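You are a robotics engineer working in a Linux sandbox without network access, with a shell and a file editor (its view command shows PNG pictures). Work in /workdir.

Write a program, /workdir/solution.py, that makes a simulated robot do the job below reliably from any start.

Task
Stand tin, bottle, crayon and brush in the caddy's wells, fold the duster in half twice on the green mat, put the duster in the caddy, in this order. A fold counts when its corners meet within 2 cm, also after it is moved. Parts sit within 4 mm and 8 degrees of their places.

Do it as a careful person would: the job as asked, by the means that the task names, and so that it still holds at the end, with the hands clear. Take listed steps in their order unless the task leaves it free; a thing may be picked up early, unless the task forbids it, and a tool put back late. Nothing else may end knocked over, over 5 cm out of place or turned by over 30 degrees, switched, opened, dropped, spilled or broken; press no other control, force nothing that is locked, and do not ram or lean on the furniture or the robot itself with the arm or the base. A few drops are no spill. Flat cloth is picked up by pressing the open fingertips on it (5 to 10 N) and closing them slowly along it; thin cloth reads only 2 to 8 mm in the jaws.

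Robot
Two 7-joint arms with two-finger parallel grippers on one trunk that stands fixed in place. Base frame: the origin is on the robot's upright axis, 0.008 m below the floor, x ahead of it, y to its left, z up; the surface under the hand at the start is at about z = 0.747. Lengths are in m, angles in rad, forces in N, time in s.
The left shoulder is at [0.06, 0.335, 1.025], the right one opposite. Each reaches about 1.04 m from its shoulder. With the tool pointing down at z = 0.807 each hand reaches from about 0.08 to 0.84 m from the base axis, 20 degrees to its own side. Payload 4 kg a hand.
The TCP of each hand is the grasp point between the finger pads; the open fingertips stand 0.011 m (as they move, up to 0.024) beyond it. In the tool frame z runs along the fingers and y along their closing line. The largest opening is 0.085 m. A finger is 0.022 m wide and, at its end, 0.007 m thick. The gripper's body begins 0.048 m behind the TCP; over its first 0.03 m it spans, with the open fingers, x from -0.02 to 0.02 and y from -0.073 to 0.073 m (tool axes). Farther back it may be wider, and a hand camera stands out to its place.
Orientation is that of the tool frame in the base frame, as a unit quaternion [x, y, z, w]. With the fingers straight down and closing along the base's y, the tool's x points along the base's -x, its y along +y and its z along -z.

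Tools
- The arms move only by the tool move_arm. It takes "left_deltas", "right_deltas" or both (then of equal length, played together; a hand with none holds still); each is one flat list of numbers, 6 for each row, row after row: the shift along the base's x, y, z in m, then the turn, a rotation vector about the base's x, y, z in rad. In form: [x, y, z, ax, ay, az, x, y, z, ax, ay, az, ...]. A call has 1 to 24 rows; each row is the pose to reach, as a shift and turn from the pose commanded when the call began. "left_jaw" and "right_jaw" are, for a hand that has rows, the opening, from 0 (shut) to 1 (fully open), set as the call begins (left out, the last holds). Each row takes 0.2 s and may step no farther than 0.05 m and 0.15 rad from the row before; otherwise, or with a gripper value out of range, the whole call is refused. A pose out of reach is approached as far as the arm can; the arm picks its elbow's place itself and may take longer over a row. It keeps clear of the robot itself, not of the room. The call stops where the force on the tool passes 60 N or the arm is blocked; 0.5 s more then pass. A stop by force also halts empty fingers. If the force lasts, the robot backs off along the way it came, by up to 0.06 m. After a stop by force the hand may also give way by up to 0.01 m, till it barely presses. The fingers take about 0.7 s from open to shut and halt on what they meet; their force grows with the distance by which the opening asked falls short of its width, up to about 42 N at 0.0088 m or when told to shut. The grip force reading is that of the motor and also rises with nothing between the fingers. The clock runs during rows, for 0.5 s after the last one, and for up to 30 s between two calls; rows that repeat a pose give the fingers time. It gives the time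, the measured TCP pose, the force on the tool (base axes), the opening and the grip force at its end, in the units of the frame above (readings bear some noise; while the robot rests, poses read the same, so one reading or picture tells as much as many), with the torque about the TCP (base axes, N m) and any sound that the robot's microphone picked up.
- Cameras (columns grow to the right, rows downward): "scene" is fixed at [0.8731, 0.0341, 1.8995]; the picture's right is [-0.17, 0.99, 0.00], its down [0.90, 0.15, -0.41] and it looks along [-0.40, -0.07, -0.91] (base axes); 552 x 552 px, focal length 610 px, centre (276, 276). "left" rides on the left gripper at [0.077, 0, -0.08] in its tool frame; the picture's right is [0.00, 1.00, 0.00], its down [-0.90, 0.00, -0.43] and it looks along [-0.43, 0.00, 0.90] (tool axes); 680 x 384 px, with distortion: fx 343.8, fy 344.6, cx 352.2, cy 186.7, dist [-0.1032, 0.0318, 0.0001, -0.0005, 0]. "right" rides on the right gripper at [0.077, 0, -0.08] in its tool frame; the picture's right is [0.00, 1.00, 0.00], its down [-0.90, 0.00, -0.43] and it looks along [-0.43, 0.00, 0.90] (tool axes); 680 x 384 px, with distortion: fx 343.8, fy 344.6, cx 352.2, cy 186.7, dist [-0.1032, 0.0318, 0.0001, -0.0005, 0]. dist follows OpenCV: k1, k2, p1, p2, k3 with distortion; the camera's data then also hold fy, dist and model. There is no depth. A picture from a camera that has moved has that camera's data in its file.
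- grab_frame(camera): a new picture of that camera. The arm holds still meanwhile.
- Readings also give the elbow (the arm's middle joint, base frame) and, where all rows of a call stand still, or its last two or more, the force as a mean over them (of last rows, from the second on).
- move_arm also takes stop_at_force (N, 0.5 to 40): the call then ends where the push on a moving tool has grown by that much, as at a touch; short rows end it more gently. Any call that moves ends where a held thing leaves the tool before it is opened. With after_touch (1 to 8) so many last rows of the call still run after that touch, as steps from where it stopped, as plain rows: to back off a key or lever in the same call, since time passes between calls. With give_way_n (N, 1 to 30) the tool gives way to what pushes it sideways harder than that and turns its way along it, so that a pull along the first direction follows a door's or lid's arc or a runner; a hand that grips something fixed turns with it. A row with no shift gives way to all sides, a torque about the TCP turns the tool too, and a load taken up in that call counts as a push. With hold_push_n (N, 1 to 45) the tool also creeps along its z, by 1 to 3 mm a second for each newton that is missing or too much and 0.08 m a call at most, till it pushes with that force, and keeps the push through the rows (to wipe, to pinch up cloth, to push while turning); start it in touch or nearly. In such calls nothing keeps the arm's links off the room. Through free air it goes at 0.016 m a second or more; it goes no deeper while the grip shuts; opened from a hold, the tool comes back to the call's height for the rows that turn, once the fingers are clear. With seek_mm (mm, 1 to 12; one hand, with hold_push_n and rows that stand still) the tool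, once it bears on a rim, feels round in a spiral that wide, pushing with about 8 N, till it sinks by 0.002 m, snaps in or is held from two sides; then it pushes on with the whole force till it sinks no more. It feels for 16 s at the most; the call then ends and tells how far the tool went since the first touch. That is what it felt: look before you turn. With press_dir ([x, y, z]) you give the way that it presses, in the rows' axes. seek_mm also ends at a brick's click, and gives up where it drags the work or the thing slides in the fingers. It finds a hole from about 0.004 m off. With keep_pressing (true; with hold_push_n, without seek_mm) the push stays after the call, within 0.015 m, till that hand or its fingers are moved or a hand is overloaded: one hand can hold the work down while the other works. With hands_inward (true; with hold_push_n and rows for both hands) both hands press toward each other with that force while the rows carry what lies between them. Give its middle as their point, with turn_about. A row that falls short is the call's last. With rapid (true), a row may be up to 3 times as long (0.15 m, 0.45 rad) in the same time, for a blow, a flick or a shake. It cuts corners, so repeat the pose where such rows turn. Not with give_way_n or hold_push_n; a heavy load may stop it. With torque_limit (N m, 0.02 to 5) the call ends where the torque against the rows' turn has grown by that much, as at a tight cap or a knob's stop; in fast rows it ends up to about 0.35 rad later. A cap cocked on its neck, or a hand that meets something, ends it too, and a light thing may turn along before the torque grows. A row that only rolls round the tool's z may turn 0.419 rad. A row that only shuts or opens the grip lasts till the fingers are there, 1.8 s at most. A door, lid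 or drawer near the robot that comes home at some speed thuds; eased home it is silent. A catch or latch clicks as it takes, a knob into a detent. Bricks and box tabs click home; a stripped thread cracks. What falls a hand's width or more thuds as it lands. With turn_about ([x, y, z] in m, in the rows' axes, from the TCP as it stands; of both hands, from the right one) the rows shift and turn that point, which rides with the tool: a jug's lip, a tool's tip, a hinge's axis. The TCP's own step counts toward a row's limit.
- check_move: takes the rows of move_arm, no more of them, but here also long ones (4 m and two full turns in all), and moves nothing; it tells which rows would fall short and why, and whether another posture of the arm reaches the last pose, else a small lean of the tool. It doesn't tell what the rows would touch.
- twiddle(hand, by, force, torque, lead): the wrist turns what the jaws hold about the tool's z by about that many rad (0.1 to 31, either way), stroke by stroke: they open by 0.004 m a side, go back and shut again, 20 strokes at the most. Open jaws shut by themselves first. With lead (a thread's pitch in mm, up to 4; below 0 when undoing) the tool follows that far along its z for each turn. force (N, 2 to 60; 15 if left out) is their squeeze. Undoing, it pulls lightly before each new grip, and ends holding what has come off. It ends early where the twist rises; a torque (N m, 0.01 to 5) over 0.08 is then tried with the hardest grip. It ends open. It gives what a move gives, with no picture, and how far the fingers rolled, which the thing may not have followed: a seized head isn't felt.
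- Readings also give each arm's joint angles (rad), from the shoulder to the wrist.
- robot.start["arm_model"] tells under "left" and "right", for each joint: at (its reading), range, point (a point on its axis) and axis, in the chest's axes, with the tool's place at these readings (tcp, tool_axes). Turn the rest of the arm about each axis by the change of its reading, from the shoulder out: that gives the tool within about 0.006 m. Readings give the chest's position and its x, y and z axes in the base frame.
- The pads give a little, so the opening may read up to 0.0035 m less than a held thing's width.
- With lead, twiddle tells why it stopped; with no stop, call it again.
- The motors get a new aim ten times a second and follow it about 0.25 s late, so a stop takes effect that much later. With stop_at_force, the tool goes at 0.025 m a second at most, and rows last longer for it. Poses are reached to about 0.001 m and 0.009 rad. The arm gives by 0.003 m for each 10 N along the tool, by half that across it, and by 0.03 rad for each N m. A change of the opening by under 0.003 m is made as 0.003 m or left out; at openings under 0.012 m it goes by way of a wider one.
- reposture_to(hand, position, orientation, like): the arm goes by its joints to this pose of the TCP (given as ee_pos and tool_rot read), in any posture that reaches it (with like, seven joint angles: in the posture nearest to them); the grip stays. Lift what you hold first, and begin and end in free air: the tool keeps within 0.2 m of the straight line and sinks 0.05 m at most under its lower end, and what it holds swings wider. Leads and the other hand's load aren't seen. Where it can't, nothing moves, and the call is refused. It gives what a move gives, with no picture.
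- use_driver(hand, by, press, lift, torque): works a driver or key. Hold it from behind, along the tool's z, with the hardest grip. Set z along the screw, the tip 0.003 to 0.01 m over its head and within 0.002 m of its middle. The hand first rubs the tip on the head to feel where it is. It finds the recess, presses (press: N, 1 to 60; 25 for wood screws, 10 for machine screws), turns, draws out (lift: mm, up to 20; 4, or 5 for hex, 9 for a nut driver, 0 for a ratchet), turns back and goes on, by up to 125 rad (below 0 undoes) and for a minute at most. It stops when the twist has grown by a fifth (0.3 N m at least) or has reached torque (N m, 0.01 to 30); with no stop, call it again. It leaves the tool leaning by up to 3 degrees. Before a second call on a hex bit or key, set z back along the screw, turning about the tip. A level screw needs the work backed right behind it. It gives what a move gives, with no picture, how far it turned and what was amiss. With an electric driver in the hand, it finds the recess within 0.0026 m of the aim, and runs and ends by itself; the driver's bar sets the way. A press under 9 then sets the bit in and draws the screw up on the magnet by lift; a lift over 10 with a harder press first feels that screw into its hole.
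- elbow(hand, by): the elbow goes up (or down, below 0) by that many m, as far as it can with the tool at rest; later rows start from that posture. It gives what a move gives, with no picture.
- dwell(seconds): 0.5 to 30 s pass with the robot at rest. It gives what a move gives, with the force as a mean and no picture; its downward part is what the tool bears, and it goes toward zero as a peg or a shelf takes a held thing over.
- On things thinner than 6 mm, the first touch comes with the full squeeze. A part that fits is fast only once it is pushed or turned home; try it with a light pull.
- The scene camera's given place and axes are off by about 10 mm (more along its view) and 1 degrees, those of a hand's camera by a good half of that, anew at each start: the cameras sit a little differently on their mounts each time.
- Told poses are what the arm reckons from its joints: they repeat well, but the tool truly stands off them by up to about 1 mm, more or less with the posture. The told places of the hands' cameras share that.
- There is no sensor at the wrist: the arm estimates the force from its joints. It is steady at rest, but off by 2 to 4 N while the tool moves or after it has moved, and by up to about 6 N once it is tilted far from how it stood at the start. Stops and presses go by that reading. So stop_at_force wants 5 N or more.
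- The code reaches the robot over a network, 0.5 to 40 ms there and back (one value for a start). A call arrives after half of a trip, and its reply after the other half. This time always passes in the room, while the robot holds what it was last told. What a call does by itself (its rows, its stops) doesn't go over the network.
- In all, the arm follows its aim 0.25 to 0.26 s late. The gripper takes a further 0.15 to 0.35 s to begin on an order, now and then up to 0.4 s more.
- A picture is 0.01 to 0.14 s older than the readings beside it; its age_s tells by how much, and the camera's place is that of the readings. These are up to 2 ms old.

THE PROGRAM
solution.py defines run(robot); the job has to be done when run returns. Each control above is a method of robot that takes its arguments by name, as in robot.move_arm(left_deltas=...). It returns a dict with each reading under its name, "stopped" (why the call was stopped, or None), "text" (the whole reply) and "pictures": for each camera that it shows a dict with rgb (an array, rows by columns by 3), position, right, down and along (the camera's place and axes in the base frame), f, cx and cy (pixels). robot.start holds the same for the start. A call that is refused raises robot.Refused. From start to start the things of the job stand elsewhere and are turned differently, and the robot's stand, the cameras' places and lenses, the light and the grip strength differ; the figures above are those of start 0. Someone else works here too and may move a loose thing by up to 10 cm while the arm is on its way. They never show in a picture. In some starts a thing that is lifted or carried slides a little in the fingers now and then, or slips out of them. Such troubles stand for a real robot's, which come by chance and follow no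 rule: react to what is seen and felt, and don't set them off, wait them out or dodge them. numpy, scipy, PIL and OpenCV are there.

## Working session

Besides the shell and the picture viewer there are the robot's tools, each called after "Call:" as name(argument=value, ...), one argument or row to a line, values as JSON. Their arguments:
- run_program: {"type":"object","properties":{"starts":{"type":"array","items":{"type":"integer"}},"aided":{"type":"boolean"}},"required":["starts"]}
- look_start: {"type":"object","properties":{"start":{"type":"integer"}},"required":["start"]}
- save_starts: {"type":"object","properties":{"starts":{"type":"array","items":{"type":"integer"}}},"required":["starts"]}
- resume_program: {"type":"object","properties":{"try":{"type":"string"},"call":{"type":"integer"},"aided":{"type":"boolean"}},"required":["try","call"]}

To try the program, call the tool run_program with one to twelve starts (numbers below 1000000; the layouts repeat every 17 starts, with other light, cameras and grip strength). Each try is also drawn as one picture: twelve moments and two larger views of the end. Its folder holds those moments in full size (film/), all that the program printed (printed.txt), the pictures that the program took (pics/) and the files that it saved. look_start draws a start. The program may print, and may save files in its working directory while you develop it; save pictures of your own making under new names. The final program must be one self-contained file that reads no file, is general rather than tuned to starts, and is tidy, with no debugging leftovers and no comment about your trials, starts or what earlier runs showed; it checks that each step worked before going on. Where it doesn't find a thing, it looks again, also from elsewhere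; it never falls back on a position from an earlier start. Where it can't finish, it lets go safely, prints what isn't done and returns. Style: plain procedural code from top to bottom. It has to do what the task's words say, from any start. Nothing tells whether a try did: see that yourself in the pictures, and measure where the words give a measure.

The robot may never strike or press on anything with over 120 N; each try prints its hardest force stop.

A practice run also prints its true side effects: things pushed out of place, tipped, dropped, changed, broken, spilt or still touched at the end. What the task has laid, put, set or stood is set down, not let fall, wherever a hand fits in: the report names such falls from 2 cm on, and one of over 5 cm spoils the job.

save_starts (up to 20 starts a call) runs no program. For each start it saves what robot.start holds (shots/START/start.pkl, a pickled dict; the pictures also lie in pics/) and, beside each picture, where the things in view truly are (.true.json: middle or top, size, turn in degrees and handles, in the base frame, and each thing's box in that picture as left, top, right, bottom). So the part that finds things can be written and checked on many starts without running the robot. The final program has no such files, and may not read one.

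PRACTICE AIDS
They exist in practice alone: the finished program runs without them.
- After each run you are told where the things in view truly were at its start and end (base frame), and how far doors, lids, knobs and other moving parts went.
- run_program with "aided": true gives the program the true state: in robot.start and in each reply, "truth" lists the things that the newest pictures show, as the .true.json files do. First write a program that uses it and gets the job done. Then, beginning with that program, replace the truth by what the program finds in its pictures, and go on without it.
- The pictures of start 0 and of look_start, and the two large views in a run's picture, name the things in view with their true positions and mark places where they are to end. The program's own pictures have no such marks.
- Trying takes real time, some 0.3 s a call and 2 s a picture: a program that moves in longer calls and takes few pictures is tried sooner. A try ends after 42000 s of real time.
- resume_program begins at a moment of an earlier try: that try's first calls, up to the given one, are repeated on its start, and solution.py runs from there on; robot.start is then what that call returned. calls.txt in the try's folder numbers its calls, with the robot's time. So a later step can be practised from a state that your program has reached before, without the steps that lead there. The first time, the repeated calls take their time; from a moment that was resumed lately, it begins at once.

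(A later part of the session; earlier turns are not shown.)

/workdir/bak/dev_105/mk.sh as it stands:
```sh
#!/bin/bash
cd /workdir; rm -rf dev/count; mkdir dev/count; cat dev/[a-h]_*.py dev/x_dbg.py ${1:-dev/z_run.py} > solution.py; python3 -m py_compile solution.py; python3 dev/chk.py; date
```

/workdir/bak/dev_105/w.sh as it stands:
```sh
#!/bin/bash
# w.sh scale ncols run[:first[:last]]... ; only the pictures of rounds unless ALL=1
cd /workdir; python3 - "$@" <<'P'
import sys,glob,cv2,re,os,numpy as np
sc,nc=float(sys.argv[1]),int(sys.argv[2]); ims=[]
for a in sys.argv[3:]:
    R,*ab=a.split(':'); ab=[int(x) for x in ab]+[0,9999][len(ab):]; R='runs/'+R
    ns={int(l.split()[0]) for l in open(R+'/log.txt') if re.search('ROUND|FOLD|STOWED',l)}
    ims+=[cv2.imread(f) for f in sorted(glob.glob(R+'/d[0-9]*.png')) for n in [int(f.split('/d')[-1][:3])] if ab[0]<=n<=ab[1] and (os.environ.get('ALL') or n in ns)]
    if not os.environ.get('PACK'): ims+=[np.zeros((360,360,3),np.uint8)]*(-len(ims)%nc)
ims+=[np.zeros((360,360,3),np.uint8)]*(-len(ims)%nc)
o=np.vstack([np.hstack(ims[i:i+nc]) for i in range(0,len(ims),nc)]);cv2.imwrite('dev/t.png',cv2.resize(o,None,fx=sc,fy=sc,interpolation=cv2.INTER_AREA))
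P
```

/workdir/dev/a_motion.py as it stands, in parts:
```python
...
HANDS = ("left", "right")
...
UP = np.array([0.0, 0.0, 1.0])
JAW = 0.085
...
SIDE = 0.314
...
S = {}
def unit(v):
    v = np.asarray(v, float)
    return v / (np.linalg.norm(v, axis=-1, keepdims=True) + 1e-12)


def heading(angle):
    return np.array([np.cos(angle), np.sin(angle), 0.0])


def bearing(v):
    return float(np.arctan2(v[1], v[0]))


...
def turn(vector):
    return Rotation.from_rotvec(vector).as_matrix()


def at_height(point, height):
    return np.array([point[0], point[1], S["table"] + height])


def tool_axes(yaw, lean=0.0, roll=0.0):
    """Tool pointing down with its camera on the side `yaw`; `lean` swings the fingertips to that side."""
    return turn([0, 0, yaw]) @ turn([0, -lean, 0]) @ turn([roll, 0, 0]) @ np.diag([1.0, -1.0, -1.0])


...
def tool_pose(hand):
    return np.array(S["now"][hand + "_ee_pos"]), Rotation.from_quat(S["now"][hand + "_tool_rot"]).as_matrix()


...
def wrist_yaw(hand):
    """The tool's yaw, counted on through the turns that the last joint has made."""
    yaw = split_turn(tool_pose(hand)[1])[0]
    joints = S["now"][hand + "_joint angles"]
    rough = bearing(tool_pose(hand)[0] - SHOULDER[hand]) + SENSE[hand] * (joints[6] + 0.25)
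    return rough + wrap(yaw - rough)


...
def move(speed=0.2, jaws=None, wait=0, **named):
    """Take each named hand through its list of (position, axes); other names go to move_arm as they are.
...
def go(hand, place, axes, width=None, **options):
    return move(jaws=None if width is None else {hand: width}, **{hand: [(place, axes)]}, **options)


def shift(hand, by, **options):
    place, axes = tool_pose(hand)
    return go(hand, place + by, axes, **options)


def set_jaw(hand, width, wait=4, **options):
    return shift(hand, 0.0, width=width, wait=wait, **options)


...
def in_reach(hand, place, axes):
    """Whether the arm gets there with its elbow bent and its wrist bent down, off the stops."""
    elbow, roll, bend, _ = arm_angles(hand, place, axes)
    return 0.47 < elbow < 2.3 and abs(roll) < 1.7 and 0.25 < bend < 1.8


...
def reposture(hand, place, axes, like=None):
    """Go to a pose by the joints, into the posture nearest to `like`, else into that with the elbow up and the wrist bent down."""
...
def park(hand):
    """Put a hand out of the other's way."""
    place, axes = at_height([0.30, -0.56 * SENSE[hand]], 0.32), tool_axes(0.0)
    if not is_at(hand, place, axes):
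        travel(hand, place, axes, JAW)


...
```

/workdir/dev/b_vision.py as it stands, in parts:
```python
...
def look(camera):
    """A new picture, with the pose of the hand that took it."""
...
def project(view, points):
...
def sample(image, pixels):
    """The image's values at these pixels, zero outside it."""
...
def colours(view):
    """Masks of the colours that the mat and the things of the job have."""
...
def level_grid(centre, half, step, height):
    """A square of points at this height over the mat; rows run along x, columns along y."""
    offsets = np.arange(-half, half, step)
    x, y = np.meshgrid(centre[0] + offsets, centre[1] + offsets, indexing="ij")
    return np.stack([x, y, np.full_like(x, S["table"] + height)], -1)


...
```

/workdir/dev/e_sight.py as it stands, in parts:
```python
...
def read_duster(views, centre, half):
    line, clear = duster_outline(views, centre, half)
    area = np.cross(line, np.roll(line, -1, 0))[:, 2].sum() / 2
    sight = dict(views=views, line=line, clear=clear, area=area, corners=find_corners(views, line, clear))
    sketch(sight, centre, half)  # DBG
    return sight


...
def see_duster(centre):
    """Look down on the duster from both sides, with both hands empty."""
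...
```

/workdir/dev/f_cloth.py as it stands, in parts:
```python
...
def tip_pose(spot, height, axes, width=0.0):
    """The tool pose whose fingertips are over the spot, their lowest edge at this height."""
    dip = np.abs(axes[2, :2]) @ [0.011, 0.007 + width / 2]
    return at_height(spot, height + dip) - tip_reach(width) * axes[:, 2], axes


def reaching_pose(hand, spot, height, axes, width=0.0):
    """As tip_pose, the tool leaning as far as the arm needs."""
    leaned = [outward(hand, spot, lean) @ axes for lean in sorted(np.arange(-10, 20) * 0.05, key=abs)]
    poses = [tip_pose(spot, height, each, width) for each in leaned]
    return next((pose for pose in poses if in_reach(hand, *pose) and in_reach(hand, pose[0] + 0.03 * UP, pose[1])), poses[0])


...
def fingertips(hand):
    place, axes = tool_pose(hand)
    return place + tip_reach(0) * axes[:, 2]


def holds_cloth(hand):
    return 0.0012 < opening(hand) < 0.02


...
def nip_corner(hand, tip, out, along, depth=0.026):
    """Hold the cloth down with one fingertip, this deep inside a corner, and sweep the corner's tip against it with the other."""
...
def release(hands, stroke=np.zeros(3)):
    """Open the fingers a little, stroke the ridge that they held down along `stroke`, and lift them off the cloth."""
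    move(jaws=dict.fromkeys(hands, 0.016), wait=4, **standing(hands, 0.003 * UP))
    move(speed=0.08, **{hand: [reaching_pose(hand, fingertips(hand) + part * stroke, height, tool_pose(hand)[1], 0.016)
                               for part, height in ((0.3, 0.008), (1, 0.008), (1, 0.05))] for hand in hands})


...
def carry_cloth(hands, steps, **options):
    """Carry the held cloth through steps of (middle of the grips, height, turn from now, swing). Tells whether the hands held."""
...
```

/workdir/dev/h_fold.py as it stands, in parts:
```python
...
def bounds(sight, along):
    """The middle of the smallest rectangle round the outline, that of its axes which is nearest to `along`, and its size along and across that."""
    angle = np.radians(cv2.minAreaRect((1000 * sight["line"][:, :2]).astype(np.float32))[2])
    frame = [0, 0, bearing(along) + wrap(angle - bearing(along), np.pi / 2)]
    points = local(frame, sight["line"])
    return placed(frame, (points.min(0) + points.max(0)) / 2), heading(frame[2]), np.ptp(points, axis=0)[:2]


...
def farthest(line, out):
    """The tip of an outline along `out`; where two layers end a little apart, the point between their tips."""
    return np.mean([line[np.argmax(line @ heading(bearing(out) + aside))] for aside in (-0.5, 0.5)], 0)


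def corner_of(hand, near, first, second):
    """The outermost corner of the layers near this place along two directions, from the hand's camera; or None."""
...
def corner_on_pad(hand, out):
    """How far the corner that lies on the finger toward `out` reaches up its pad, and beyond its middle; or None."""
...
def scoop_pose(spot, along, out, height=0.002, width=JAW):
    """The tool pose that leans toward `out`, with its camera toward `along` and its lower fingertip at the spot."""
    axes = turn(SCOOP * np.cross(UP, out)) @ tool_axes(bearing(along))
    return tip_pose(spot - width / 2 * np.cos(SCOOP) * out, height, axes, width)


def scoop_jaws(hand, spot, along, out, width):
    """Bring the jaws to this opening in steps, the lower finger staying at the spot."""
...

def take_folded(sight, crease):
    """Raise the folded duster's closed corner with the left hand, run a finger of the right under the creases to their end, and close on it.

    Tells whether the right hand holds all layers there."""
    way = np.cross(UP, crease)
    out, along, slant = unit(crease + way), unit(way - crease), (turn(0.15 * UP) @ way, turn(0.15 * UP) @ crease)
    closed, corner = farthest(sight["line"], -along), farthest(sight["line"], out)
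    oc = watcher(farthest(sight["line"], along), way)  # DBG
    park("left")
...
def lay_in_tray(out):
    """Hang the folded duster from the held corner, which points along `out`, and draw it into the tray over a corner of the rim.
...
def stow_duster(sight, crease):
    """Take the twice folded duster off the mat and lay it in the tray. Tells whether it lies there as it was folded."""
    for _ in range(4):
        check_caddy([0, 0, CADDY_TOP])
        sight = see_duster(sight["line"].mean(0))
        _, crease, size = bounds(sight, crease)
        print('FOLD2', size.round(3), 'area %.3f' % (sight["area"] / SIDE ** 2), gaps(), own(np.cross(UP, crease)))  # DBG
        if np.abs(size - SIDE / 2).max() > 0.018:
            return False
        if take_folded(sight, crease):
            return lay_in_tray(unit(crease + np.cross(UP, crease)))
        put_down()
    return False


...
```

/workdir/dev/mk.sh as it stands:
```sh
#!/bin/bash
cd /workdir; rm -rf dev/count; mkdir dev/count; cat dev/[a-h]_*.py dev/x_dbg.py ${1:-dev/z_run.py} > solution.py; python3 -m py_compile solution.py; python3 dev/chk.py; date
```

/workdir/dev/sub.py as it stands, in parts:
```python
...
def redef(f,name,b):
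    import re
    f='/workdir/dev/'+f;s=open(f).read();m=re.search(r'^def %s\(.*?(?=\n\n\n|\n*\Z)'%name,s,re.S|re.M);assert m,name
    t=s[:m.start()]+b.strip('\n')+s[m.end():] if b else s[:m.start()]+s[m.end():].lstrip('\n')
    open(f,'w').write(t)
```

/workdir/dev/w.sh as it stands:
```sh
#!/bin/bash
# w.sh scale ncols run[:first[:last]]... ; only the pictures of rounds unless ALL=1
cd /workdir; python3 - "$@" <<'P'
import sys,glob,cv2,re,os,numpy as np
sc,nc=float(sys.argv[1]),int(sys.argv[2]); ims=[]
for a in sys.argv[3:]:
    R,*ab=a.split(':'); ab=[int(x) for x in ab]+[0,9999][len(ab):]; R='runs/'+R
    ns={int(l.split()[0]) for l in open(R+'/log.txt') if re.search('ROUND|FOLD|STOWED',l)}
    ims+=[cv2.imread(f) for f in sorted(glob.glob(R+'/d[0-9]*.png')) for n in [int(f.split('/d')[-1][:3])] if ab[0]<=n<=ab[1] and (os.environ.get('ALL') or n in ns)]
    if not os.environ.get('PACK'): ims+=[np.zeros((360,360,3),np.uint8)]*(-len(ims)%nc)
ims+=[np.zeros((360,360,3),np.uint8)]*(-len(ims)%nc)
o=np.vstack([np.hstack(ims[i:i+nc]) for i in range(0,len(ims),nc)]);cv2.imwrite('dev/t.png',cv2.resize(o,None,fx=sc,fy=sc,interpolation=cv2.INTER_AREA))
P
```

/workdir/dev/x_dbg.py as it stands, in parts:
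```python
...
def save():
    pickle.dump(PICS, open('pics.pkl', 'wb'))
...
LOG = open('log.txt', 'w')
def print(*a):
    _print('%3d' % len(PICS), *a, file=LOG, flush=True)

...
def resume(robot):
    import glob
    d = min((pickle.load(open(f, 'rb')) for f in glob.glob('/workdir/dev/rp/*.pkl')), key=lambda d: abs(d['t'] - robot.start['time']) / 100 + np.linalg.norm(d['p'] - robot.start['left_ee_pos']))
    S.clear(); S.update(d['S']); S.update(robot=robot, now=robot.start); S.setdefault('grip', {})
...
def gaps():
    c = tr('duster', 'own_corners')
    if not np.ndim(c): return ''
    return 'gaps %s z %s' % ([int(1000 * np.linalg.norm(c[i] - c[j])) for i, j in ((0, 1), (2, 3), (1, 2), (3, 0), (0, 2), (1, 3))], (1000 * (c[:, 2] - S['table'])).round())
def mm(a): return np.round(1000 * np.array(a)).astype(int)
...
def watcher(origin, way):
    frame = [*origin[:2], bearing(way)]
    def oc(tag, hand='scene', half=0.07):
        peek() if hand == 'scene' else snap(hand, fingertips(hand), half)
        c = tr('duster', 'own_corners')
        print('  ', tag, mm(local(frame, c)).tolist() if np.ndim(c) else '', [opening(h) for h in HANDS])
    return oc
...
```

```bash
cd /workdir; mkdir -p bak/dev_113; cp dev/[a-h]_*.py dev/z_run.py dev/x_dbg.py bak/dev_113/; cat > /tmp/p.py <<'E'
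import sys; sys.path.insert(0,'/workdir/dev'); from sub import *
redef('h_fold.py','take_folded','''def take_creases(sight, crease):
    """Raise the folded duster's closed corner with the left hand, run a finger of the right under the creases to their end, and close on it.

    Tells whether both hands hold."""
    way = np.cross(UP, crease)
    out, along, slant = unit(crease + way), unit(way - crease), (turn(0.15 * UP) @ way, turn(0.15 * UP) @ crease)
    closed, corner = farthest(sight["line"], -along), farthest(sight["line"], out)
    oc = S['oc'] = watcher(farthest(sight["line"], along), way)  # DBG
    park("left")
    waiting = corner - 0.06 * way + 0.07 * crease
    reposture("right", *scoop_pose(waiting, *slant, 0.13), like=[0.9, 0.6, 0.0, 2.0, -1.0, -0.5, -1.4])
    if not (go("right", *scoop_pose(waiting, *slant, 0.08), JAW) and nip_corner("left", closed, -along, -out)):
        return False
    held, axes = closed - 0.005 * crease, turn(0.65 * np.cross(way, UP)) @ tool_axes(bearing(-out) - 0.15)
    go("left", *reaching_pose("left", held, 0.07, axes), speed=0.05, wait=1)
    line = read_duster([look("right")], corner, 0.12)["line"]
    if not (len(line) and holds_cloth("left")):
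        return False
    corner = farthest(line, out)
    edge = heading(bearing(corner - held))
    entry, spot = held + 0.05 * edge - 0.014 * crease, corner - 0.022 * out
    if not move(speed=0.06, right=[scoop_pose(place, *slant, height) for place, height in (
            (entry + 0.06 * crease + 0.03 * way, 0.02), (entry + 0.05 * crease, 0.002), (entry, 0.002), (entry, 0.002),
            (corner - 0.045 * edge - 0.018 * crease, 0.002))]):
        shift("right", 0.04 * way + 0.01 * crease + 0.003 * UP, speed=0.08)
        return False
    go("left", *reaching_pose("left", held - 0.026 * along, 0.008, axes), speed=0.05)
    move(speed=0.04, wait=1, right=[scoop_pose(spot - 0.012 * way, *slant), scoop_pose(spot, along, out)])
    print('on pad', mm(corner_on_pad("right", out) or 0)); oc('traced', 'right')  # DBG
    scoop_jaws("right", spot, along, out, 0.0)
    return all(map(holds_cloth, HANDS))


def take_loose_corners():
    """Swing the duster, held at both ends of its creases, toward the right arm; run that hand on along the hems and close it on all four corners.

    Gives the way that these point, or None."""
    pivot, held = [at_height(fingertips(hand), 0) for hand in HANDS]
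    oc = S['oc']  # DBG
    for spin in np.arange(-0.3, -1.0, -0.05):
        way = heading(wrist_yaw("right") - np.pi / 4 + spin)
        hem, spot = np.cross(UP, way), pivot + turn(spin * UP) @ (held - pivot)
        corner, along, out = spot + (SIDE / 2 - 0.016) * hem + 0.016 * way, unit(hem - way), unit(hem + way)
        if in_reach("right", *scoop_pose(corner + 0.02 * out, along, out, width=0.0)):
            break
    swing = [tip_pose(pivot + turn(part * spin * UP) @ (held - pivot), 0.015, turn(part * spin * UP) @ turn(-0.6 * part * heading(wrist_yaw("right"))) @ tool_pose("right")[1])
             for part in (0.3, 0.65, 1.0)]
    if not (move(speed=0.06, right=swing + [scoop_pose(spot, hem, way, 0.004, 0.0)]) and holds_cloth("right")):
        return None
    oc('swung %.2f' % spin, 'right', 0.1)  # DBG
    scoop_jaws("right", spot, hem, way, JAW)
    oc('opened', 'right', 0.1)  # DBG
    corner = corner_of("right", corner, hem, way)
    if corner is None or not move(speed=0.05, wait=1, right=[scoop_pose(corner - 0.06 * hem - 0.018 * way, hem, way)]):
        return None
    oc('halfway', 'right', 0.1)  # DBG
    corner = corner_of("right", corner, hem, way)
    if corner is None:
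        return None
    spot = corner - 0.026 * out
    move(speed=0.04, wait=1, right=[scoop_pose(spot - 0.012 * hem, hem, way), scoop_pose(spot, along, out)])
    print('on pad', mm(corner_on_pad("right", out) or 0)); oc('traced', 'right')  # DBG
    scoop_jaws("right", spot, along, out, 0.0)
    set_jaw("left", 0.016)
    shift("left", -0.04 * way + 0.03 * UP, speed=0.06)
    park("left")
    if not (holds_cloth("right") and carry_cloth(["right"], [(spot - 0.025 * out, 0.045, 0.0, 0.5 * along)], speed=0.06, wait=1)):
        return None
    view = look("right")
    left_lying = sample(colours(view)["cloth"], project(view, level_grid(spot - 0.004 * out, 0.008, 0.002, 0.001))).mean()
    oc('lifted %.2f' % left_lying, 'right', 0.1)  # DBG
    if left_lying > 0.3:
        go("right", *scoop_pose(spot, along, out, 0.006, 0.0), speed=0.06)
        return None
    return out
''')
sub('h_fold.py','''        if take_folded(sight, crease):
            return lay_in_tray(unit(crease + np.cross(UP, crease)))
''','''        out = take_loose_corners() if take_creases(sight, crease) else None
        if out is not None:
            return lay_in_tray(out)
''')
E
python3 /tmp/p.py; cat > dev/y18.py <<'E'


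def run(robot):
    resume(robot)
    try:
        out = heading(wrist_yaw("right") - np.pi / 2); along = np.cross(UP, out)
        spot = at_height(fingertips("right"), 0) + 0.03 * out
        go("right", *scoop_pose(spot, along, out, 0.006, 0.0), speed=0.06)
        release(["right"], 0.025 * out)
        crease = unit(out - along)
        sight = see_duster(spot - 0.09 * out)
        _, crease, size = bounds(sight, crease)
        print('FOLD2', size.round(3), gaps())
        out = take_loose_corners() if take_creases(sight, crease) else None
        real = hang_up
        def watch(*a):
            ok = real(*a); S['oc']('hang', 'right', 0.1); return ok
        globals()['hang_up'] = watch
        if out is not None: print(lay_in_tray(out))
    except Exception:
        import traceback; traceback.print_exc(file=LOG)
    save()
E
dev/mk.sh dev/y18.py
```

```text
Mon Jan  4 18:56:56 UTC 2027
```

Call:
resume_program(
  try="113_start159",
  call=439,
  aided=true,
)

```text
start 159: the program ran to its end; ended at 879 s after 86 calls; force stops 0; side effects: care cloth is still touched; picture: runs/118_start159/film.png
truly, at the start (base frame, m): caddy middle [0.56, -0.394, 0.757], turned -94.0 degrees; wax tin middle [0.687, -0.182, 0.759], turned 175.0 degrees; oil bottle middle [0.567, -0.223, 0.784], turned -139.0 degrees; filler crayon middle [0.671, -0.087, 0.777], turned -92.0 degrees; buffing brush middle [0.472, -0.118, 0.761], turned -67.0 degrees; duster middle [0.602, 0.101, 0.765], its own corners [[0.708, 0.139, 0.747], [0.63, 0.099, 0.745], [0.484, 0.029, 0.745], [0.631, 0.167, 0.745]], 24% lying open; green mat top [0.725, -0.088, 0.744], turned 87.0 degrees; caddy top [0.527, -0.392, 0.749], turned 86.0 degrees; drawer pull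 middle [0.436, -0.62, 0.765], turned -93.0 degrees; short divider middle [0.637, -0.599, 0.76], turned -93.0 degrees; long divider middle [0.51, -0.649, 0.76], turned -93.0 degrees; short divider middle [0.635, -0.641, 0.76], turned -93.0 degrees; drawer pull middle [0.433, -0.68, 0.765], turned -93.0 degrees; drawer side middle [0.633, -0.684, 0.772], turned -93.0 degrees; drawer side middle [0.631, -0.729, 0.772], turned -93.0 degrees
truly, at the end (base frame, m): caddy middle [0.56, -0.394, 0.757], turned -94.0 degrees; wax tin middle [0.679, -0.322, 0.771], turned 159.0 degrees; oil bottle middle [0.675, -0.384, 0.796], turned -111.0 degrees; filler crayon middle [0.672, -0.435, 0.789], turned -168.0 degrees; buffing brush middle [0.668, -0.492, 0.773], turned 176.0 degrees; duster middle [0.549, 0.091, 0.748], its own corners [[0.622, 0.033, 0.773], [0.633, 0.03, 0.745], [0.626, 0.025, 0.751], [0.612, 0.031, 0.768]], 26% lying open; green mat top [0.725, -0.088, 0.744], turned 87.0 degrees; caddy top [0.527, -0.392, 0.749], turned 86.0 degrees; scrap tray middle [0.532, 0.412, 0.755], turned -93.0 degrees
```

```bash
cd /workdir; R=$(ls runs | tail -1); grep -vE "corner \[|duster area" runs/$R/log.txt | cut -c1-200; grep right runs/$R/moves.txt | awk '!s[$1]++' | cut -c1-90;  ALL=1 dev/w.sh 0.85 5 $R
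```

```text
  2 FOLD2 [0.16 0.16] gaps [9, 8, 7, 10, 3, 10] z [9. 1. 6. 5.]
  2   !reposture 784.9 right [0.4717, 0.0439, 0.9157] F [0.6, 0.0, -2.7] w 0.0852 gf 0.0 q [1.2, 0.5, 0.3, 2.1, -1.6, -0.3, -0.6] 
  4 on pad [16 34]
  5    traced [[-50, -16, 9], [-53, -17, 1], [-47, -18, 7], [-48, -25, 6]] [0.0039, 0.0852]
  6    swung -0.35 [[-1, -99, 6], [-4, -91, 1], [1, -93, 6], [-3, -109, 5]] [0.0036, 0.0027]
  7    opened [[-3, -93, 7], [-4, -87, 1], [1, -90, 8], [-5, -105, 6]] [0.0036, 0.0849]
  9    halfway [[-10, -70, 7], [-12, -66, 1], [-6, -68, 7], [-10, -82, 6]] [0.0036, 0.0849]
 11 on pad [40 44]
 12    traced [[-23, -50, 10], [-24, -48, 1], [-18, -48, 5], [-22, -62, 9]] [0.0036, 0.0849]
 14    lifted 1.00 [[-57, -60, 71], [-23, -41, 1], [-39, -56, 52], [-52, -69, 64]] [0.0852, 0.0021]
0 766.9 right [0.5322, -0.0046, 0.7739] [0.1, 0.9, -0.4, 2.1, 0.2, -0.4, -1.2] [-0.1, 1.1,
2 784.9 right [0.4717, 0.0439, 0.9157] [1.2, 0.5, 0.3, 2.1, -1.6, -0.3, -0.6] [0.6, 0.0, -
3 806.4 right [0.5399, 0.0812, 0.7877] [0.9, 0.9, 0.0, 1.9, -1.0, -0.4, -1.1] [0.8, 0.4, -
5 812.8 right [0.5242, 0.0618, 0.7883] [0.3, 0.9, -0.4, 2.0, -0.0, -0.4, -1.1] [0.4, -0.4,
6 830.8 right [0.4699, 0.0292, 0.7759] [-0.1, 1.1, -0.8, 2.0, -0.1, -0.1, -0.3] [-0.5, 1.0
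8 849.5 right [0.5053, 0.0514, 0.7873] [-0.1, 1.1, -0.8, 1.9, -0.1, 0.0, -0.3] [0.1, 0.4, 
10 853.9 right [0.5606, 0.0462, 0.7886] [0.0, 1.3, -0.9, 1.0, 0.1, 1.2, 0.2] [-1.5, 1.9, -
12 855.5 right [0.561, 0.046, 0.7886] [0.0, 1.3, -0.9, 0.9, 0.1, 1.2, 0.2] [-1.2, 2.3, -2.
14 879.1 right [0.5837, 0.012, 0.7732] [-0.0, 1.4, -0.8, 0.9, 0.1, 1.3, 0.2] [-2.1, 1.7, -
```

View /workdir/dev/t.png

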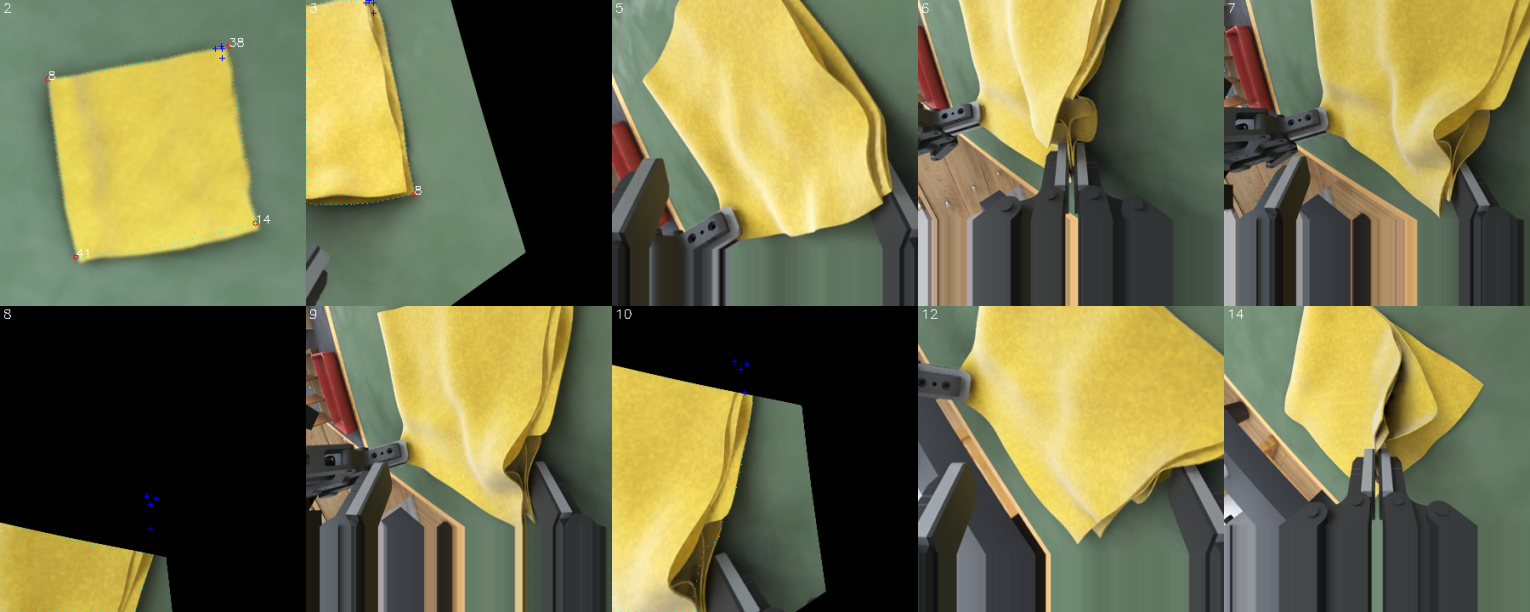

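```bash
cd /workdir; cat > /tmp/p.py <<'E'
import sys; sys.path.insert(0,'/workdir/dev'); from sub import *
s=open('/workdir/dev/h_fold.py').read()
a=s.index('    swing = [tip_pose(pivot'); b=s.index("    oc('halfway'")
s=s[:a]+'''    swing = [scoop_pose(pivot + turn(part * UP) @ (held - pivot), *[turn((part - spin - np.pi / 2) * UP) @ each for each in (along, out)], 0.004, 0.0)
             for part in (0.5 * spin, spin)]
    if not (move(speed=0.06, right=swing) and holds_cloth("right")):
        return None
    oc('swung %.2f' % spin, 'right', 0.1)  # DBG
    scoop_jaws("right", spot, out, -along, 0.05)
    oc('opened', 'right', 0.1)  # DBG
    move(speed=0.04, wait=1, right=[scoop_pose(spot + ahead * hem - 0.004 * way, turn(angle * UP) @ hem, turn(angle * UP) @ way, width=0.05)
                                    for ahead, angle in ((0.002, -0.5), (0.006, -0.2), (0.02, 0.1))])
    oc('rounded', 'right', 0.1)  # DBG
    edge = corner_of("right", corner - 0.05 * hem, hem, way)
    if edge is None:
        return None
    corner += (edge - corner) @ way * way
    go("right", *scoop_pose(corner - 0.06 * hem - 0.022 * way, hem, way, width=0.05), speed=0.05, wait=1)
'''+s[b:]
s=s.replace('[scoop_pose(spot - 0.012 * hem, hem, way), scoop_pose(spot, along, out)]','[scoop_pose(spot - 0.012 * hem - 0.003 * way, hem, way, width=0.05), scoop_pose(spot, along, out, width=0.05)]')
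open('/workdir/dev/h_fold.py','w').write(s)
E
python3 /tmp/p.py; dev/mk.sh dev/y18.py; cat > dev/q.sh <<'E'
#!/bin/bash
cd /workdir; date; RS=$(ls runs | tail -${1:-1}); for R in $RS; do grep -vE "corner \[|duster area" runs/$R/log.txt | cut -c1-200; done;  ALL=1 dev/w.sh ${2:-0.75} ${3:-6} $RS
E
chmod +x dev/q.sh
```

```text
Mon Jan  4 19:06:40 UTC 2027
```

Call:
resume_program(
  try="113_start159",
  call=439,
  aided=true,
)

```text
start 159: the program ran to its end; ended at 871 s after 78 calls; force stops 0; side effects: care cloth is still touched; picture: runs/119_start159/film.png
truly, at the start (base frame, m): caddy middle [0.56, -0.394, 0.757], turned -94.0 degrees; wax tin middle [0.687, -0.182, 0.759], turned 175.0 degrees; oil bottle middle [0.567, -0.223, 0.784], turned -139.0 degrees; filler crayon middle [0.671, -0.087, 0.777], turned -92.0 degrees; buffing brush middle [0.472, -0.118, 0.761], turned -67.0 degrees; duster middle [0.602, 0.101, 0.765], its own corners [[0.708, 0.139, 0.747], [0.63, 0.099, 0.745], [0.484, 0.029, 0.745], [0.631, 0.167, 0.745]], 24% lying open; green mat top [0.725, -0.088, 0.744], turned 87.0 degrees; caddy top [0.527, -0.392, 0.749], turned 86.0 degrees; drawer pull middle [0.436, -0.62, 0.765], turned -93.0 degrees; short divider middle [0.637, -0.599, 0.76], turned -93.0 degrees; long divider middle [0.51, -0.649, 0.76], turned -93.0 degrees; short divider middle [0.635, -0.641, 0.76], turned -93.0 degrees; drawer pull middle [0.433, -0.68, 0.765], turned -93.0 degrees; drawer side middle [0.633, -0.684, 0.772], turned -93.0 degrees; drawer side middle [0.631, -0.729, 0.772], turned -93.0 degrees
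truly, at the end (base frame, m): caddy middle [0.56, -0.394, 0.757], turned -94.0 degrees; wax tin middle [0.679, -0.322, 0.771], turned 159.0 degrees; oil bottle middle [0.675, -0.384, 0.796], turned -111.0 degrees; filler crayon middle [0.672, -0.435, 0.789], turned -168.0 degrees; buffing brush middle [0.668, -0.492, 0.773], turned 176.0 degrees; duster middle [0.567, 0.112, 0.748], its own corners [[0.66, 0.076, 0.761], [0.662, 0.073, 0.745], [0.659, 0.073, 0.758], [0.653, 0.073, 0.758]], 26% lying open; green mat top [0.725, -0.088, 0.744], turned 87.0 degrees; caddy top [0.527, -0.392, 0.749], turned 86.0 degrees; cherry insert middle [0.465, 0.558, 0.781], turned -93.0 degrees; scrap tray middle [0.532, 0.412, 0.755], turned -93.0 degrees
```

```bash
cd /workdir; dev/q.sh
```

```text
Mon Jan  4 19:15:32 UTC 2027
  2 FOLD2 [0.16  0.161] gaps [9, 8, 7, 10, 3, 10] z [9. 1. 6. 5.]
  2   !reposture 785.2 right [0.4726, 0.0433, 0.916] F [0.8, -0.4, -2.4] w 0.0852 gf 0.1 q [1.2, 0.5, 0.3, 2.1, -1.6, -0.3, -0.6] 
  4 on pad [12 34]
  5    traced [[-42, -18, 9], [-45, -19, 1], [-39, -20, 7], [-41, -28, 6]] [0.0033, 0.0852]
  6    swung -0.35 [[-6, -70, 9], [-9, -70, 1], [-3, -72, 6], [-7, -79, 6]] [0.0033, 0.0033]
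  7    opened [[-7, -71, 9], [-9, -70, 1], [-4, -73, 7], [-8, -80, 6]] [0.0033, 0.0501]
  8    rounded [[-16, -52, 9], [-18, -54, 1], [-13, -56, 7], [-16, -61, 6]] [0.0033, 0.0501]
 10    halfway [[-57, -6, 9], [-59, -8, 1], [-53, -8, 7], [-55, -14, 6]] [0.0033, 0.0501]
 12 on pad [35 44]
 13    traced [[-63, -3, 13], [-63, -5, 1], [-60, -5, 11], [-61, -11, 11]] [0.0033, 0.0501]
 15    lifted 0.94 [[-87, -15, 55], [-62, -4, 1], [-83, -17, 52], [-84, -23, 51]] [0.0852, 0.0015]
```

View /workdir/dev/t.png

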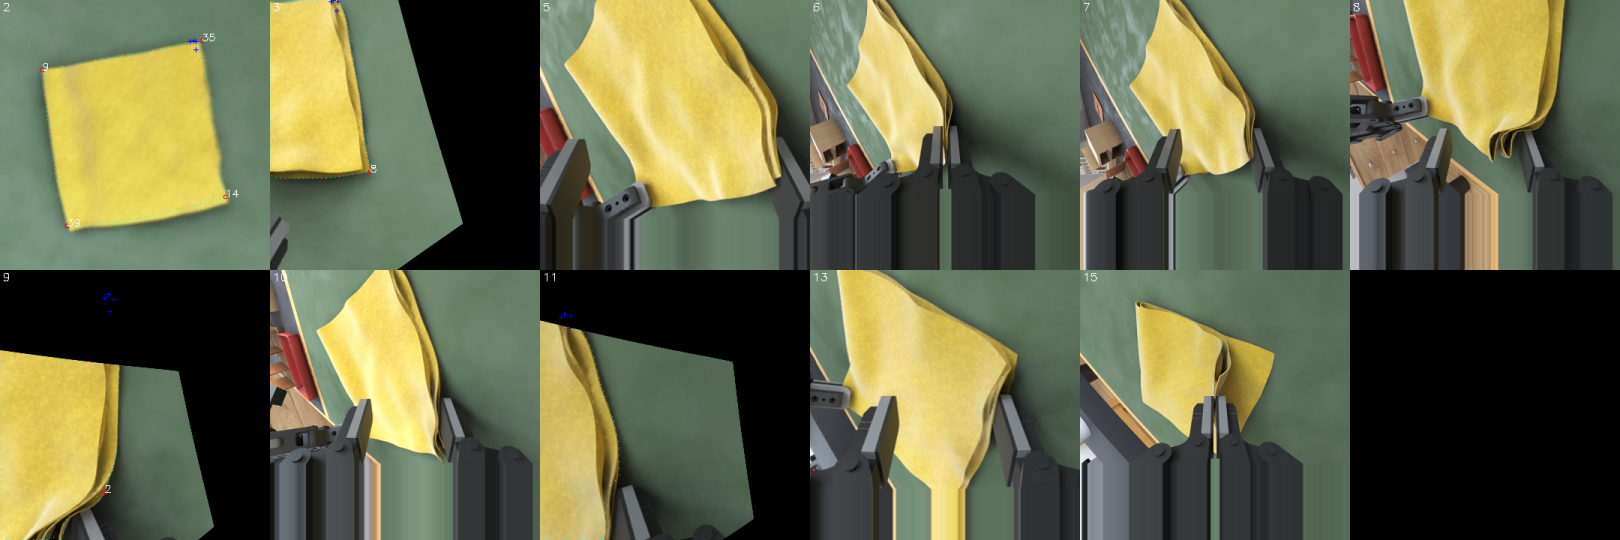

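```bash
cd /workdir; ls runs/119_start159; for f in $(grep -l STOWED runs/0[6-9]*/log.txt runs/10[0-4]*/log.txt); do echo $f $(grep STOWED $f | tail -1 | cut -c1-110); done; ls bak; grep -n '"""' dev/old_h_fold*.txt | cut -c1-220; wc -l dev/y*.py
```

```text
calls.txt
d002.png
d003.png
d005.png
d006.png
d007.png
d008.png
d009.png
d010.png
d011.png
d013.png
d015.png
film
film.png
log.txt
moves.txt
pics
pics.pkl
printed.txt
solution.py
runs/064_start2/log.txt 19 STOWED [0.147 0.155] area 0.195 gaps [11, 6, 9, 13, 8, 9] z [36. 34. 29. 27.] 0.096
runs/070_start2/log.txt 22 STOWED [0.145 0.162] area 0.197 gaps [6, 17, 30, 15, 26, 19] z [27. 31. 9. 12.] 0.107
runs/071_start2/log.txt 10 STOWED [0.234 0.445] area 0.301 gaps [17, 36, 205, 162, 197, 169] z [12. 12. 32. 23.] 0.331
runs/072_start2/log.txt 10 STOWED [0.293 0.162] area 0.320 gaps [95, 5, 223, 162, 167, 218] z [1. 1. 7. 6.] 0.197
runs/073_start2/log.txt 12 STOWED [0.159 0.135] area 0.179 gaps [16, 7, 30, 11, 15, 25] z [13. 12. 8. 7.] 0.097
runs/075_start2/log.txt 7 STOWED gaps [8, 6, 28, 18, 20, 25] z [ 7. 10. 11. 10.] [[0, 8, 7], [3, 15, 10], [-4, -12, 11], [2, -10, 10
runs/076_start2/log.txt 7 STOWED gaps [19, 6, 43, 25, 24, 44] z [12. 11. 6. 6.] [[6, 4, 12], [19, 18, 11], [-10, -13, 6], [-15, -9
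runs/077_start2/log.txt 7 STOWED gaps [87, 117, 26, 56, 81, 112] z [ 6. 20. 6. 6.] [[-15, 37, 6], [-1, -49, 20], [-23, -44, 6], [3
runs/078_start2/log.txt 7 STOWED gaps [36, 1, 30, 13, 13, 29] z [12. 12. 6. 7.] [[-12, 7, 12], [24, 0, 12], [-6, -4, 6], [-5, -4,
runs/079_start2/log.txt 7 STOWED gaps [3, 4, 25, 23, 22, 26] z [11. 13. 6. 6.] [[10, 4, 11], [13, 3, 13], [-10, -5, 6], [-12, -2,
runs/080_start2/log.txt 7 STOWED gaps [4, 27, 272, 255, 274, 253] z [ 9. 12. 6. 1.] [[112, -72, 9], [111, -69, 12], [-114, 84, 6],
runs/081_start2/log.txt 8 STOWED gaps [191, 162, 38, 57, 186, 156] z [12. 8. 6. 6.] [[24, 101, 12], [-21, -85, 8], [-56, -68, 6],
runs/082_start2/log.txt 8 STOWED gaps [7, 7, 25, 24, 20, 27] z [ 9. 14. 7. 8.] [[10, -2, 9], [14, 2, 14], [-10, -3, 7], [-13, 3, 8
runs/083_start2/log.txt 8 STOWED gaps [7, 16, 25, 13, 24, 11] z [ 7. 12. 9. 7.] [[7, -7, 7], [9, -2, 12], [-16, 3, 9], [1, 5, 7]]
runs/084_start2/log.txt 9 STOWED gaps [4, 2, 4, 1, 2, 5] z [8. 9. 6. 7.] [[0, 2, 8], [-2, -2, 9], [0, -1, 6], [1, 1, 7]]
runs/085_start2/log.txt 9 STOWED gaps [74, 3, 195, 137, 140, 192] z [6. 6. 1. 1.] [[29, -52, 6], [103, -46, 6], [-67, 50, 1], [-64,
runs/086_start2/log.txt 10 STOWED gaps [21, 25, 30, 12, 20, 31] z [11. 20. 1. 1.] [0.165 0.159]
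runs/087_start2/log.txt 10 STOWED gaps [6, 2, 11, 7, 6, 11] z [7. 8. 1. 1.] [0.162 0.158]
runs/088_start2/log.txt 8 STOWED gaps [76, 23, 107, 13, 37, 87] z [1. 1. 1. 1.] [0.161 0.146]
runs/089_start2/log.txt 11 STOWED gaps [9, 2, 111, 119, 120, 110] z [1. 4. 1. 1.] [0.165 0.242]
runs/090_start2/log.txt 11 STOWED gaps [6, 1, 135, 140, 141, 135] z [1. 2. 1. 2.] [0.159 0.227]
runs/091_start2/log.txt 7 STOWED gaps [10, 5, 17, 12, 17, 15] z [12. 15. 6. 6.] [[8, -3, 12], [-1, -8, 15], [-6, 6, 6], [-1, 5, 6]
runs/092_start2/log.txt 9 STOWED gaps [4, 2, 9, 6, 5, 9] z [6. 8. 1. 1.] [[1, -1, 6], [-2, -4, 8], [2, 2, 1], [-1, 3, 1]]
runs/093_start2/log.txt 7 STOWED gaps [17, 53, 262, 238, 279, 221] z [6. 9. 1. 1.] [[107, 80, 6], [96, 66, 9], [-129, -70, 1], [-75,
runs/094_start2/log.txt 7 STOWED gaps [37, 81, 216, 171, 253, 134] z [6. 6. 1. 1.] [[114, 18, 6], [78, 7, 6], [-137, -17, 1], [-56,
runs/095_start2/log.txt 7 STOWED gaps [46, 12, 20, 37, 29, 23] z [ 8. 13. 6. 6.] [[1, 27, 8], [10, -18, 13], [0, -2, 6], [-11, -8,
runs/096_start2/log.txt 9 STOWED gaps [49, 12, 55, 12, 17, 43] z [1. 3. 1. 1.] [[12, -8, 1], [-12, 35, 3], [0, -20, 1], [0, -7, 1]]
runs/097_start2/log.txt 9 STOWED gaps [20, 25, 51, 32, 55, 35] z [1. 2. 1. 1.] [[9, 22, 1], [-11, 20, 2], [-6, -32, 1], [7, -10, 1]]
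runs/098_start2/log.txt 22 STOWED gaps [7, 4, 16, 20, 19, 18] z [ 7. 10. 1. 2.] [0.16 0.16]
runs/099_start2/log.txt 12 STOWED [0.322 0.164] area 0.331 gaps [13, 9, 223, 232, 235, 220] z [6. 9. 1. 2.] 0.176 off [-64 13 15]
runs/100_start2/log.txt 12 STOWED [0.156 0.16 ] area 0.240 gaps [8, 2, 13, 10, 8, 14] z [14. 15. 6. 6.] 0.101 off [ 15 -13 9]
runs/101_start2/log.txt 12 STOWED [0.154 0.161] area 0.239 gaps [9, 1, 15, 8, 8, 15] z [12. 14. 6. 6.] 0.102 off [ 21 -10 9]
runs/104_start2/log.txt 17 STOWED [0.162 0.163] area 0.256 gaps [3, 2, 15, 12, 12, 15] z [14. 16. 6. 7.] 0.105 off [ -9 -15 1] tu
dev_105
dev_113
g_air_T.py
dev/old_h_fold.txt:6:    """The middle of the smallest rectangle round the outline, that of its axes which is nearest to `along`, and its size along and across that."""
dev/old_h_fold.txt:14:    """Lift the open duster by its middle line, so that its halves hang together, and lay them down as one.
dev/old_h_fold.txt:16:    It is laid askew, so that both hands get at the other middle line too."""
dev/old_h_fold.txt:35:    """The tip of an outline along `out`; where two layers end a little apart, the point between their tips."""
dev/old_h_fold.txt:40:    """Lean a hand that holds the cloth out of the other's way."""
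dev/old_h_fold.txt:46:    """Take all layers of the corner that points along `out`, with the fingers starting on the bare mat beside it.
dev/old_h_fold.txt:48:    Gives how far behind the tip they hold it, or None."""
dev/old_h_fold.txt:64:    """Lay the corner that the hand holds on the one that lies before it; the hands in `following` keep the cloth slack."""
dev/old_h_fold.txt:81:    """Hang the halved duster up by one end, lay half of it down, and bring the held corners back onto the lying ones.
dev/old_h_fold.txt:83:    Gives the tip at which the four corners meet and the way it points, or None."""
dev/old_h_fold.txt:117:    """Take the folded duster by its four loose corners, and lay it across the caddy's tray. Tells whether it lies there as it was folded."""
dev/old_h_fold2.txt:6:    """The middle of the smallest rectangle round the outline, that of its axes which is nearest to `along`, and its size along and across that."""
dev/old_h_fold2.txt:14:    """Lift the open duster by its middle line, so that its halves hang together, and lay them down as one.
dev/old_h_fold2.txt:16:    It is laid askew, so that both hands get at the other middle line too."""
dev/old_h_fold2.txt:35:    """The tip of an outline along `out`; where two layers end a little apart, the point between their tips."""
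dev/old_h_fold2.txt:40:    """Lean a hand that holds the cloth out of the other's way."""
dev/old_h_fold2.txt:46:    """Pin all layers with one fingertip, and push their edge up against it with the other, which starts on the bare mat."""
dev/old_h_fold2.txt:59:    """The outermost corner of the layers near this place along two directions, from the hand's camera; or None."""
dev/old_h_fold2.txt:68:    """Take all layers of the corner that points along `out`, with the fingers starting on the bare mat beside it.
dev/old_h_fold2.txt:70:    Gives how far behind the tip they hold it, or None."""
dev/old_h_fold2.txt:86:    """Take one end of the halved duster by its edge, and turn that half over onto the other.
dev/old_h_fold2.txt:88:    Gives the tip at which the four corners meet and the way it points, or None."""
dev/old_h_fold2.txt:121:    """Take the folded duster by its four loose corners, and lay it across the caddy's tray. Tells whether it lies there as it was folded."""
   42 dev/y1.py
   48 dev/y10.py
   68 dev/y11.py
   14 dev/y12.py
   11 dev/y13.py
   25 dev/y14.py
   21 dev/y15.py
   28 dev/y16.py
   18 dev/y17.py
   22 dev/y18.py
   16 dev/y2.py
   25 dev/y3.py
   35 dev/y4.py
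   35 dev/y5.py
   34 dev/y6.py
   42 dev/y7.py
   15 dev/y8.py
   29 dev/y9.py
  528 total
```

```bash
cd /workdir; for n in 075 077 079 081 084 088 091 093 095 097; do echo "== $n"; sed -n '/^def watcher/,$p;/^def turn_number/,$p' runs/${n}_start2/solution.py | uniq | sed -n '/^def [a-z_]*(/,$p' | grep -vE "^def (turn_number|watcher)|import os|os.listdir|traceback|except|finally|save\(\)|try:|resume|print|oc\(|peek|snap|^$" | grep -E "lay_out|take_|nip|pinch|carry|hang|scoop_jaws|out = |hold = " | cut -c1-210; done
```

```text
== 075
            out = unit(crease - way); spot = closed - inset * out; ridge = bearing(out); length = SIDE / 2 ** .5 - inset - 0.005; ahead = 0.085
            out = -way; spot = (closed + far) / 2 - inset * out; ridge = bearing(out) + np.pi / 2 * (kind == 'E'); length = SIDE / 2 - 0.02; ahead = 0.06
        ok = take_cloth({"right": (spot, ridge)}, spin, width)
            hang_up(["right"], 0.0, fingertips('right') - 0.5 * length * out, length + 0.04)
            lay_out(["right"], spin, tray + ahead * direction, direction, length, floor=TRAY_FLOOR + 0.002, over=0.02)
                unpinch(["right"], TRAY_FLOOR + 0.003)
== 077
            out = unit(crease - way); spot = closed - inset * out; ridge = bearing(out); length = SIDE / 2 ** .5 - inset - 0.005; ahead = 0.085
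            out = -way; spot = (closed + far) / 2 - inset * out; ridge = bearing(out) + np.pi / 2 * (kind == 'E'); length = SIDE / 2 - 0.02; ahead = 0.06
        ok = take_cloth({"right": (spot, ridge)}, spin, width)
            hang_up(["right"], 0.0, fingertips('right') - 0.5 * length * out, length + 0.04)
            lay_out(["right"], spin, tray + ahead * direction, direction, length, floor=TRAY_FLOOR + 0.002, over=0.02)
                unpinch(["right"], TRAY_FLOOR + 0.003)
== 079
def edge_pinch(hand, edge, out, depth, lean, yaw, force=7):
            out = unit(way - crease); edge = farthest(sight["line"], out); length = SIDE / 2 ** .5 - 0.02; ahead = 0.085
            out = -way; edge = (closed + far) / 2; length = SIDE / 2 - 0.015; ahead = 0.06
        ok = edge_pinch("right", edge, out, depth, lean, wrap(bearing(out) + np.pi / 2, np.pi))
            hang_up(["right"], 0.0, fingertips('right') - 0.5 * length * out, length + 0.04)
            lay_out(["right"], spin, tray + ahead * direction, direction, length, roll=0.3, floor=TRAY_FLOOR + 0.002, over=0.02)
== 081
def edge_pinch(hand, edge, out, depth, lean, along, force=7):
        out = -way; edge = (closed + far) / 2; length = SIDE / 2 - 0.025; ahead = 0.055
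        ok = edge_pinch("right", edge, out, depth, lean, -crease)
        scoop_jaws("right", spot, -crease, out, 0.028)
        scoop_jaws("right", spot, -crease, out, 0.0)
            hang_up(["right"], 0.0, fingertips('right') - 0.7 * length * out, length + 0.04)
            lay_out(["right"], spin, tray + ahead * direction, direction, length, roll=0.4, floor=TRAY_FLOOR + 0.002, over=0.02)
== 084
        out = unit(crease + way); along = np.cross(UP, out)
        hold = tip - 0.024 * out
            hold = tip - 0.02 * way + run_ * along
        scoop_jaws("right", hold, along, out, 0.0)
            carry_cloth(["right"], [(hold - back * out, height, 0.0, roll * np.cross(UP, out)) for back, height, roll in (
            lay_out(["right"], spin, tray + ahead * direction + (run_ - SIDE / 4) * bool(run_) * np.cross(UP, direction), direction, length, roll=0.4, floor=TRAY_FLOOR + 0.002, over=0.02)
== 088
    take_cloth({"right": (tip - 0.016 * out, bearing(out))}, 0.0, 0.062)
    scoop_jaws("right", tip - 0.026 * out, along, out, 0.0)
            out = unit(crease + way); tip = farthest(sight["line"], out)
            carry_cloth(["right"], [(hold - back * out, height, 0.0, roll * np.cross(UP, out)) for back, height, roll in (
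            lay_out(["right"], 0.0, hold, out, length, roll=0.4 * (method != gather))
            unpinch(["right"]) if method == gather else release(["right"], 0.025 * out)
== 091
        out = unit(crease + way); tip = farthest(sight["line"], out)
        carry_cloth(["right"], [(hold - back * out, height, 0.0, roll * np.cross(UP, out)) for back, height, roll in (
        lay_out(["right"], spin, tray + 0.095 * direction, direction, length, roll=0.4, floor=TRAY_FLOOR + 0.002, over=0.02)
== 093
        out = unit(crease + way); tip = farthest(sight["line"], out)
        carry_cloth(["right"], [(hold - back * out, height, 0.0, roll * np.cross(UP, out)) for back, height, roll in (
        lay_out(["right"], spin, tray + 0.095 * direction, direction, length, roll=0.4, floor=TRAY_FLOOR + 0.002, over=0.02)
== 095
        out = unit(crease - way); tip = farthest(sight["line"], out)
        carry_cloth(["right"], [(hold - back * out, height, 0.0, roll * np.cross(UP, out)) for back, height, roll in (
        lay_out(["right"], spin, tray + 0.095 * direction, direction, length, roll=0.4, floor=TRAY_FLOOR + 0.002, over=0.02)
== 097
        out = unit(crease - way); tip = farthest(sight["line"], out)
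        carry_cloth(["right"], [(hold - back * out, height, 0.0, roll * np.cross(UP, out)) for back, height, roll in (
        lay_out(["right"], spin, tray + 0.095 * direction, direction, length, roll=0.4, floor=TRAY_FLOOR + 0.002, over=0.02)
```

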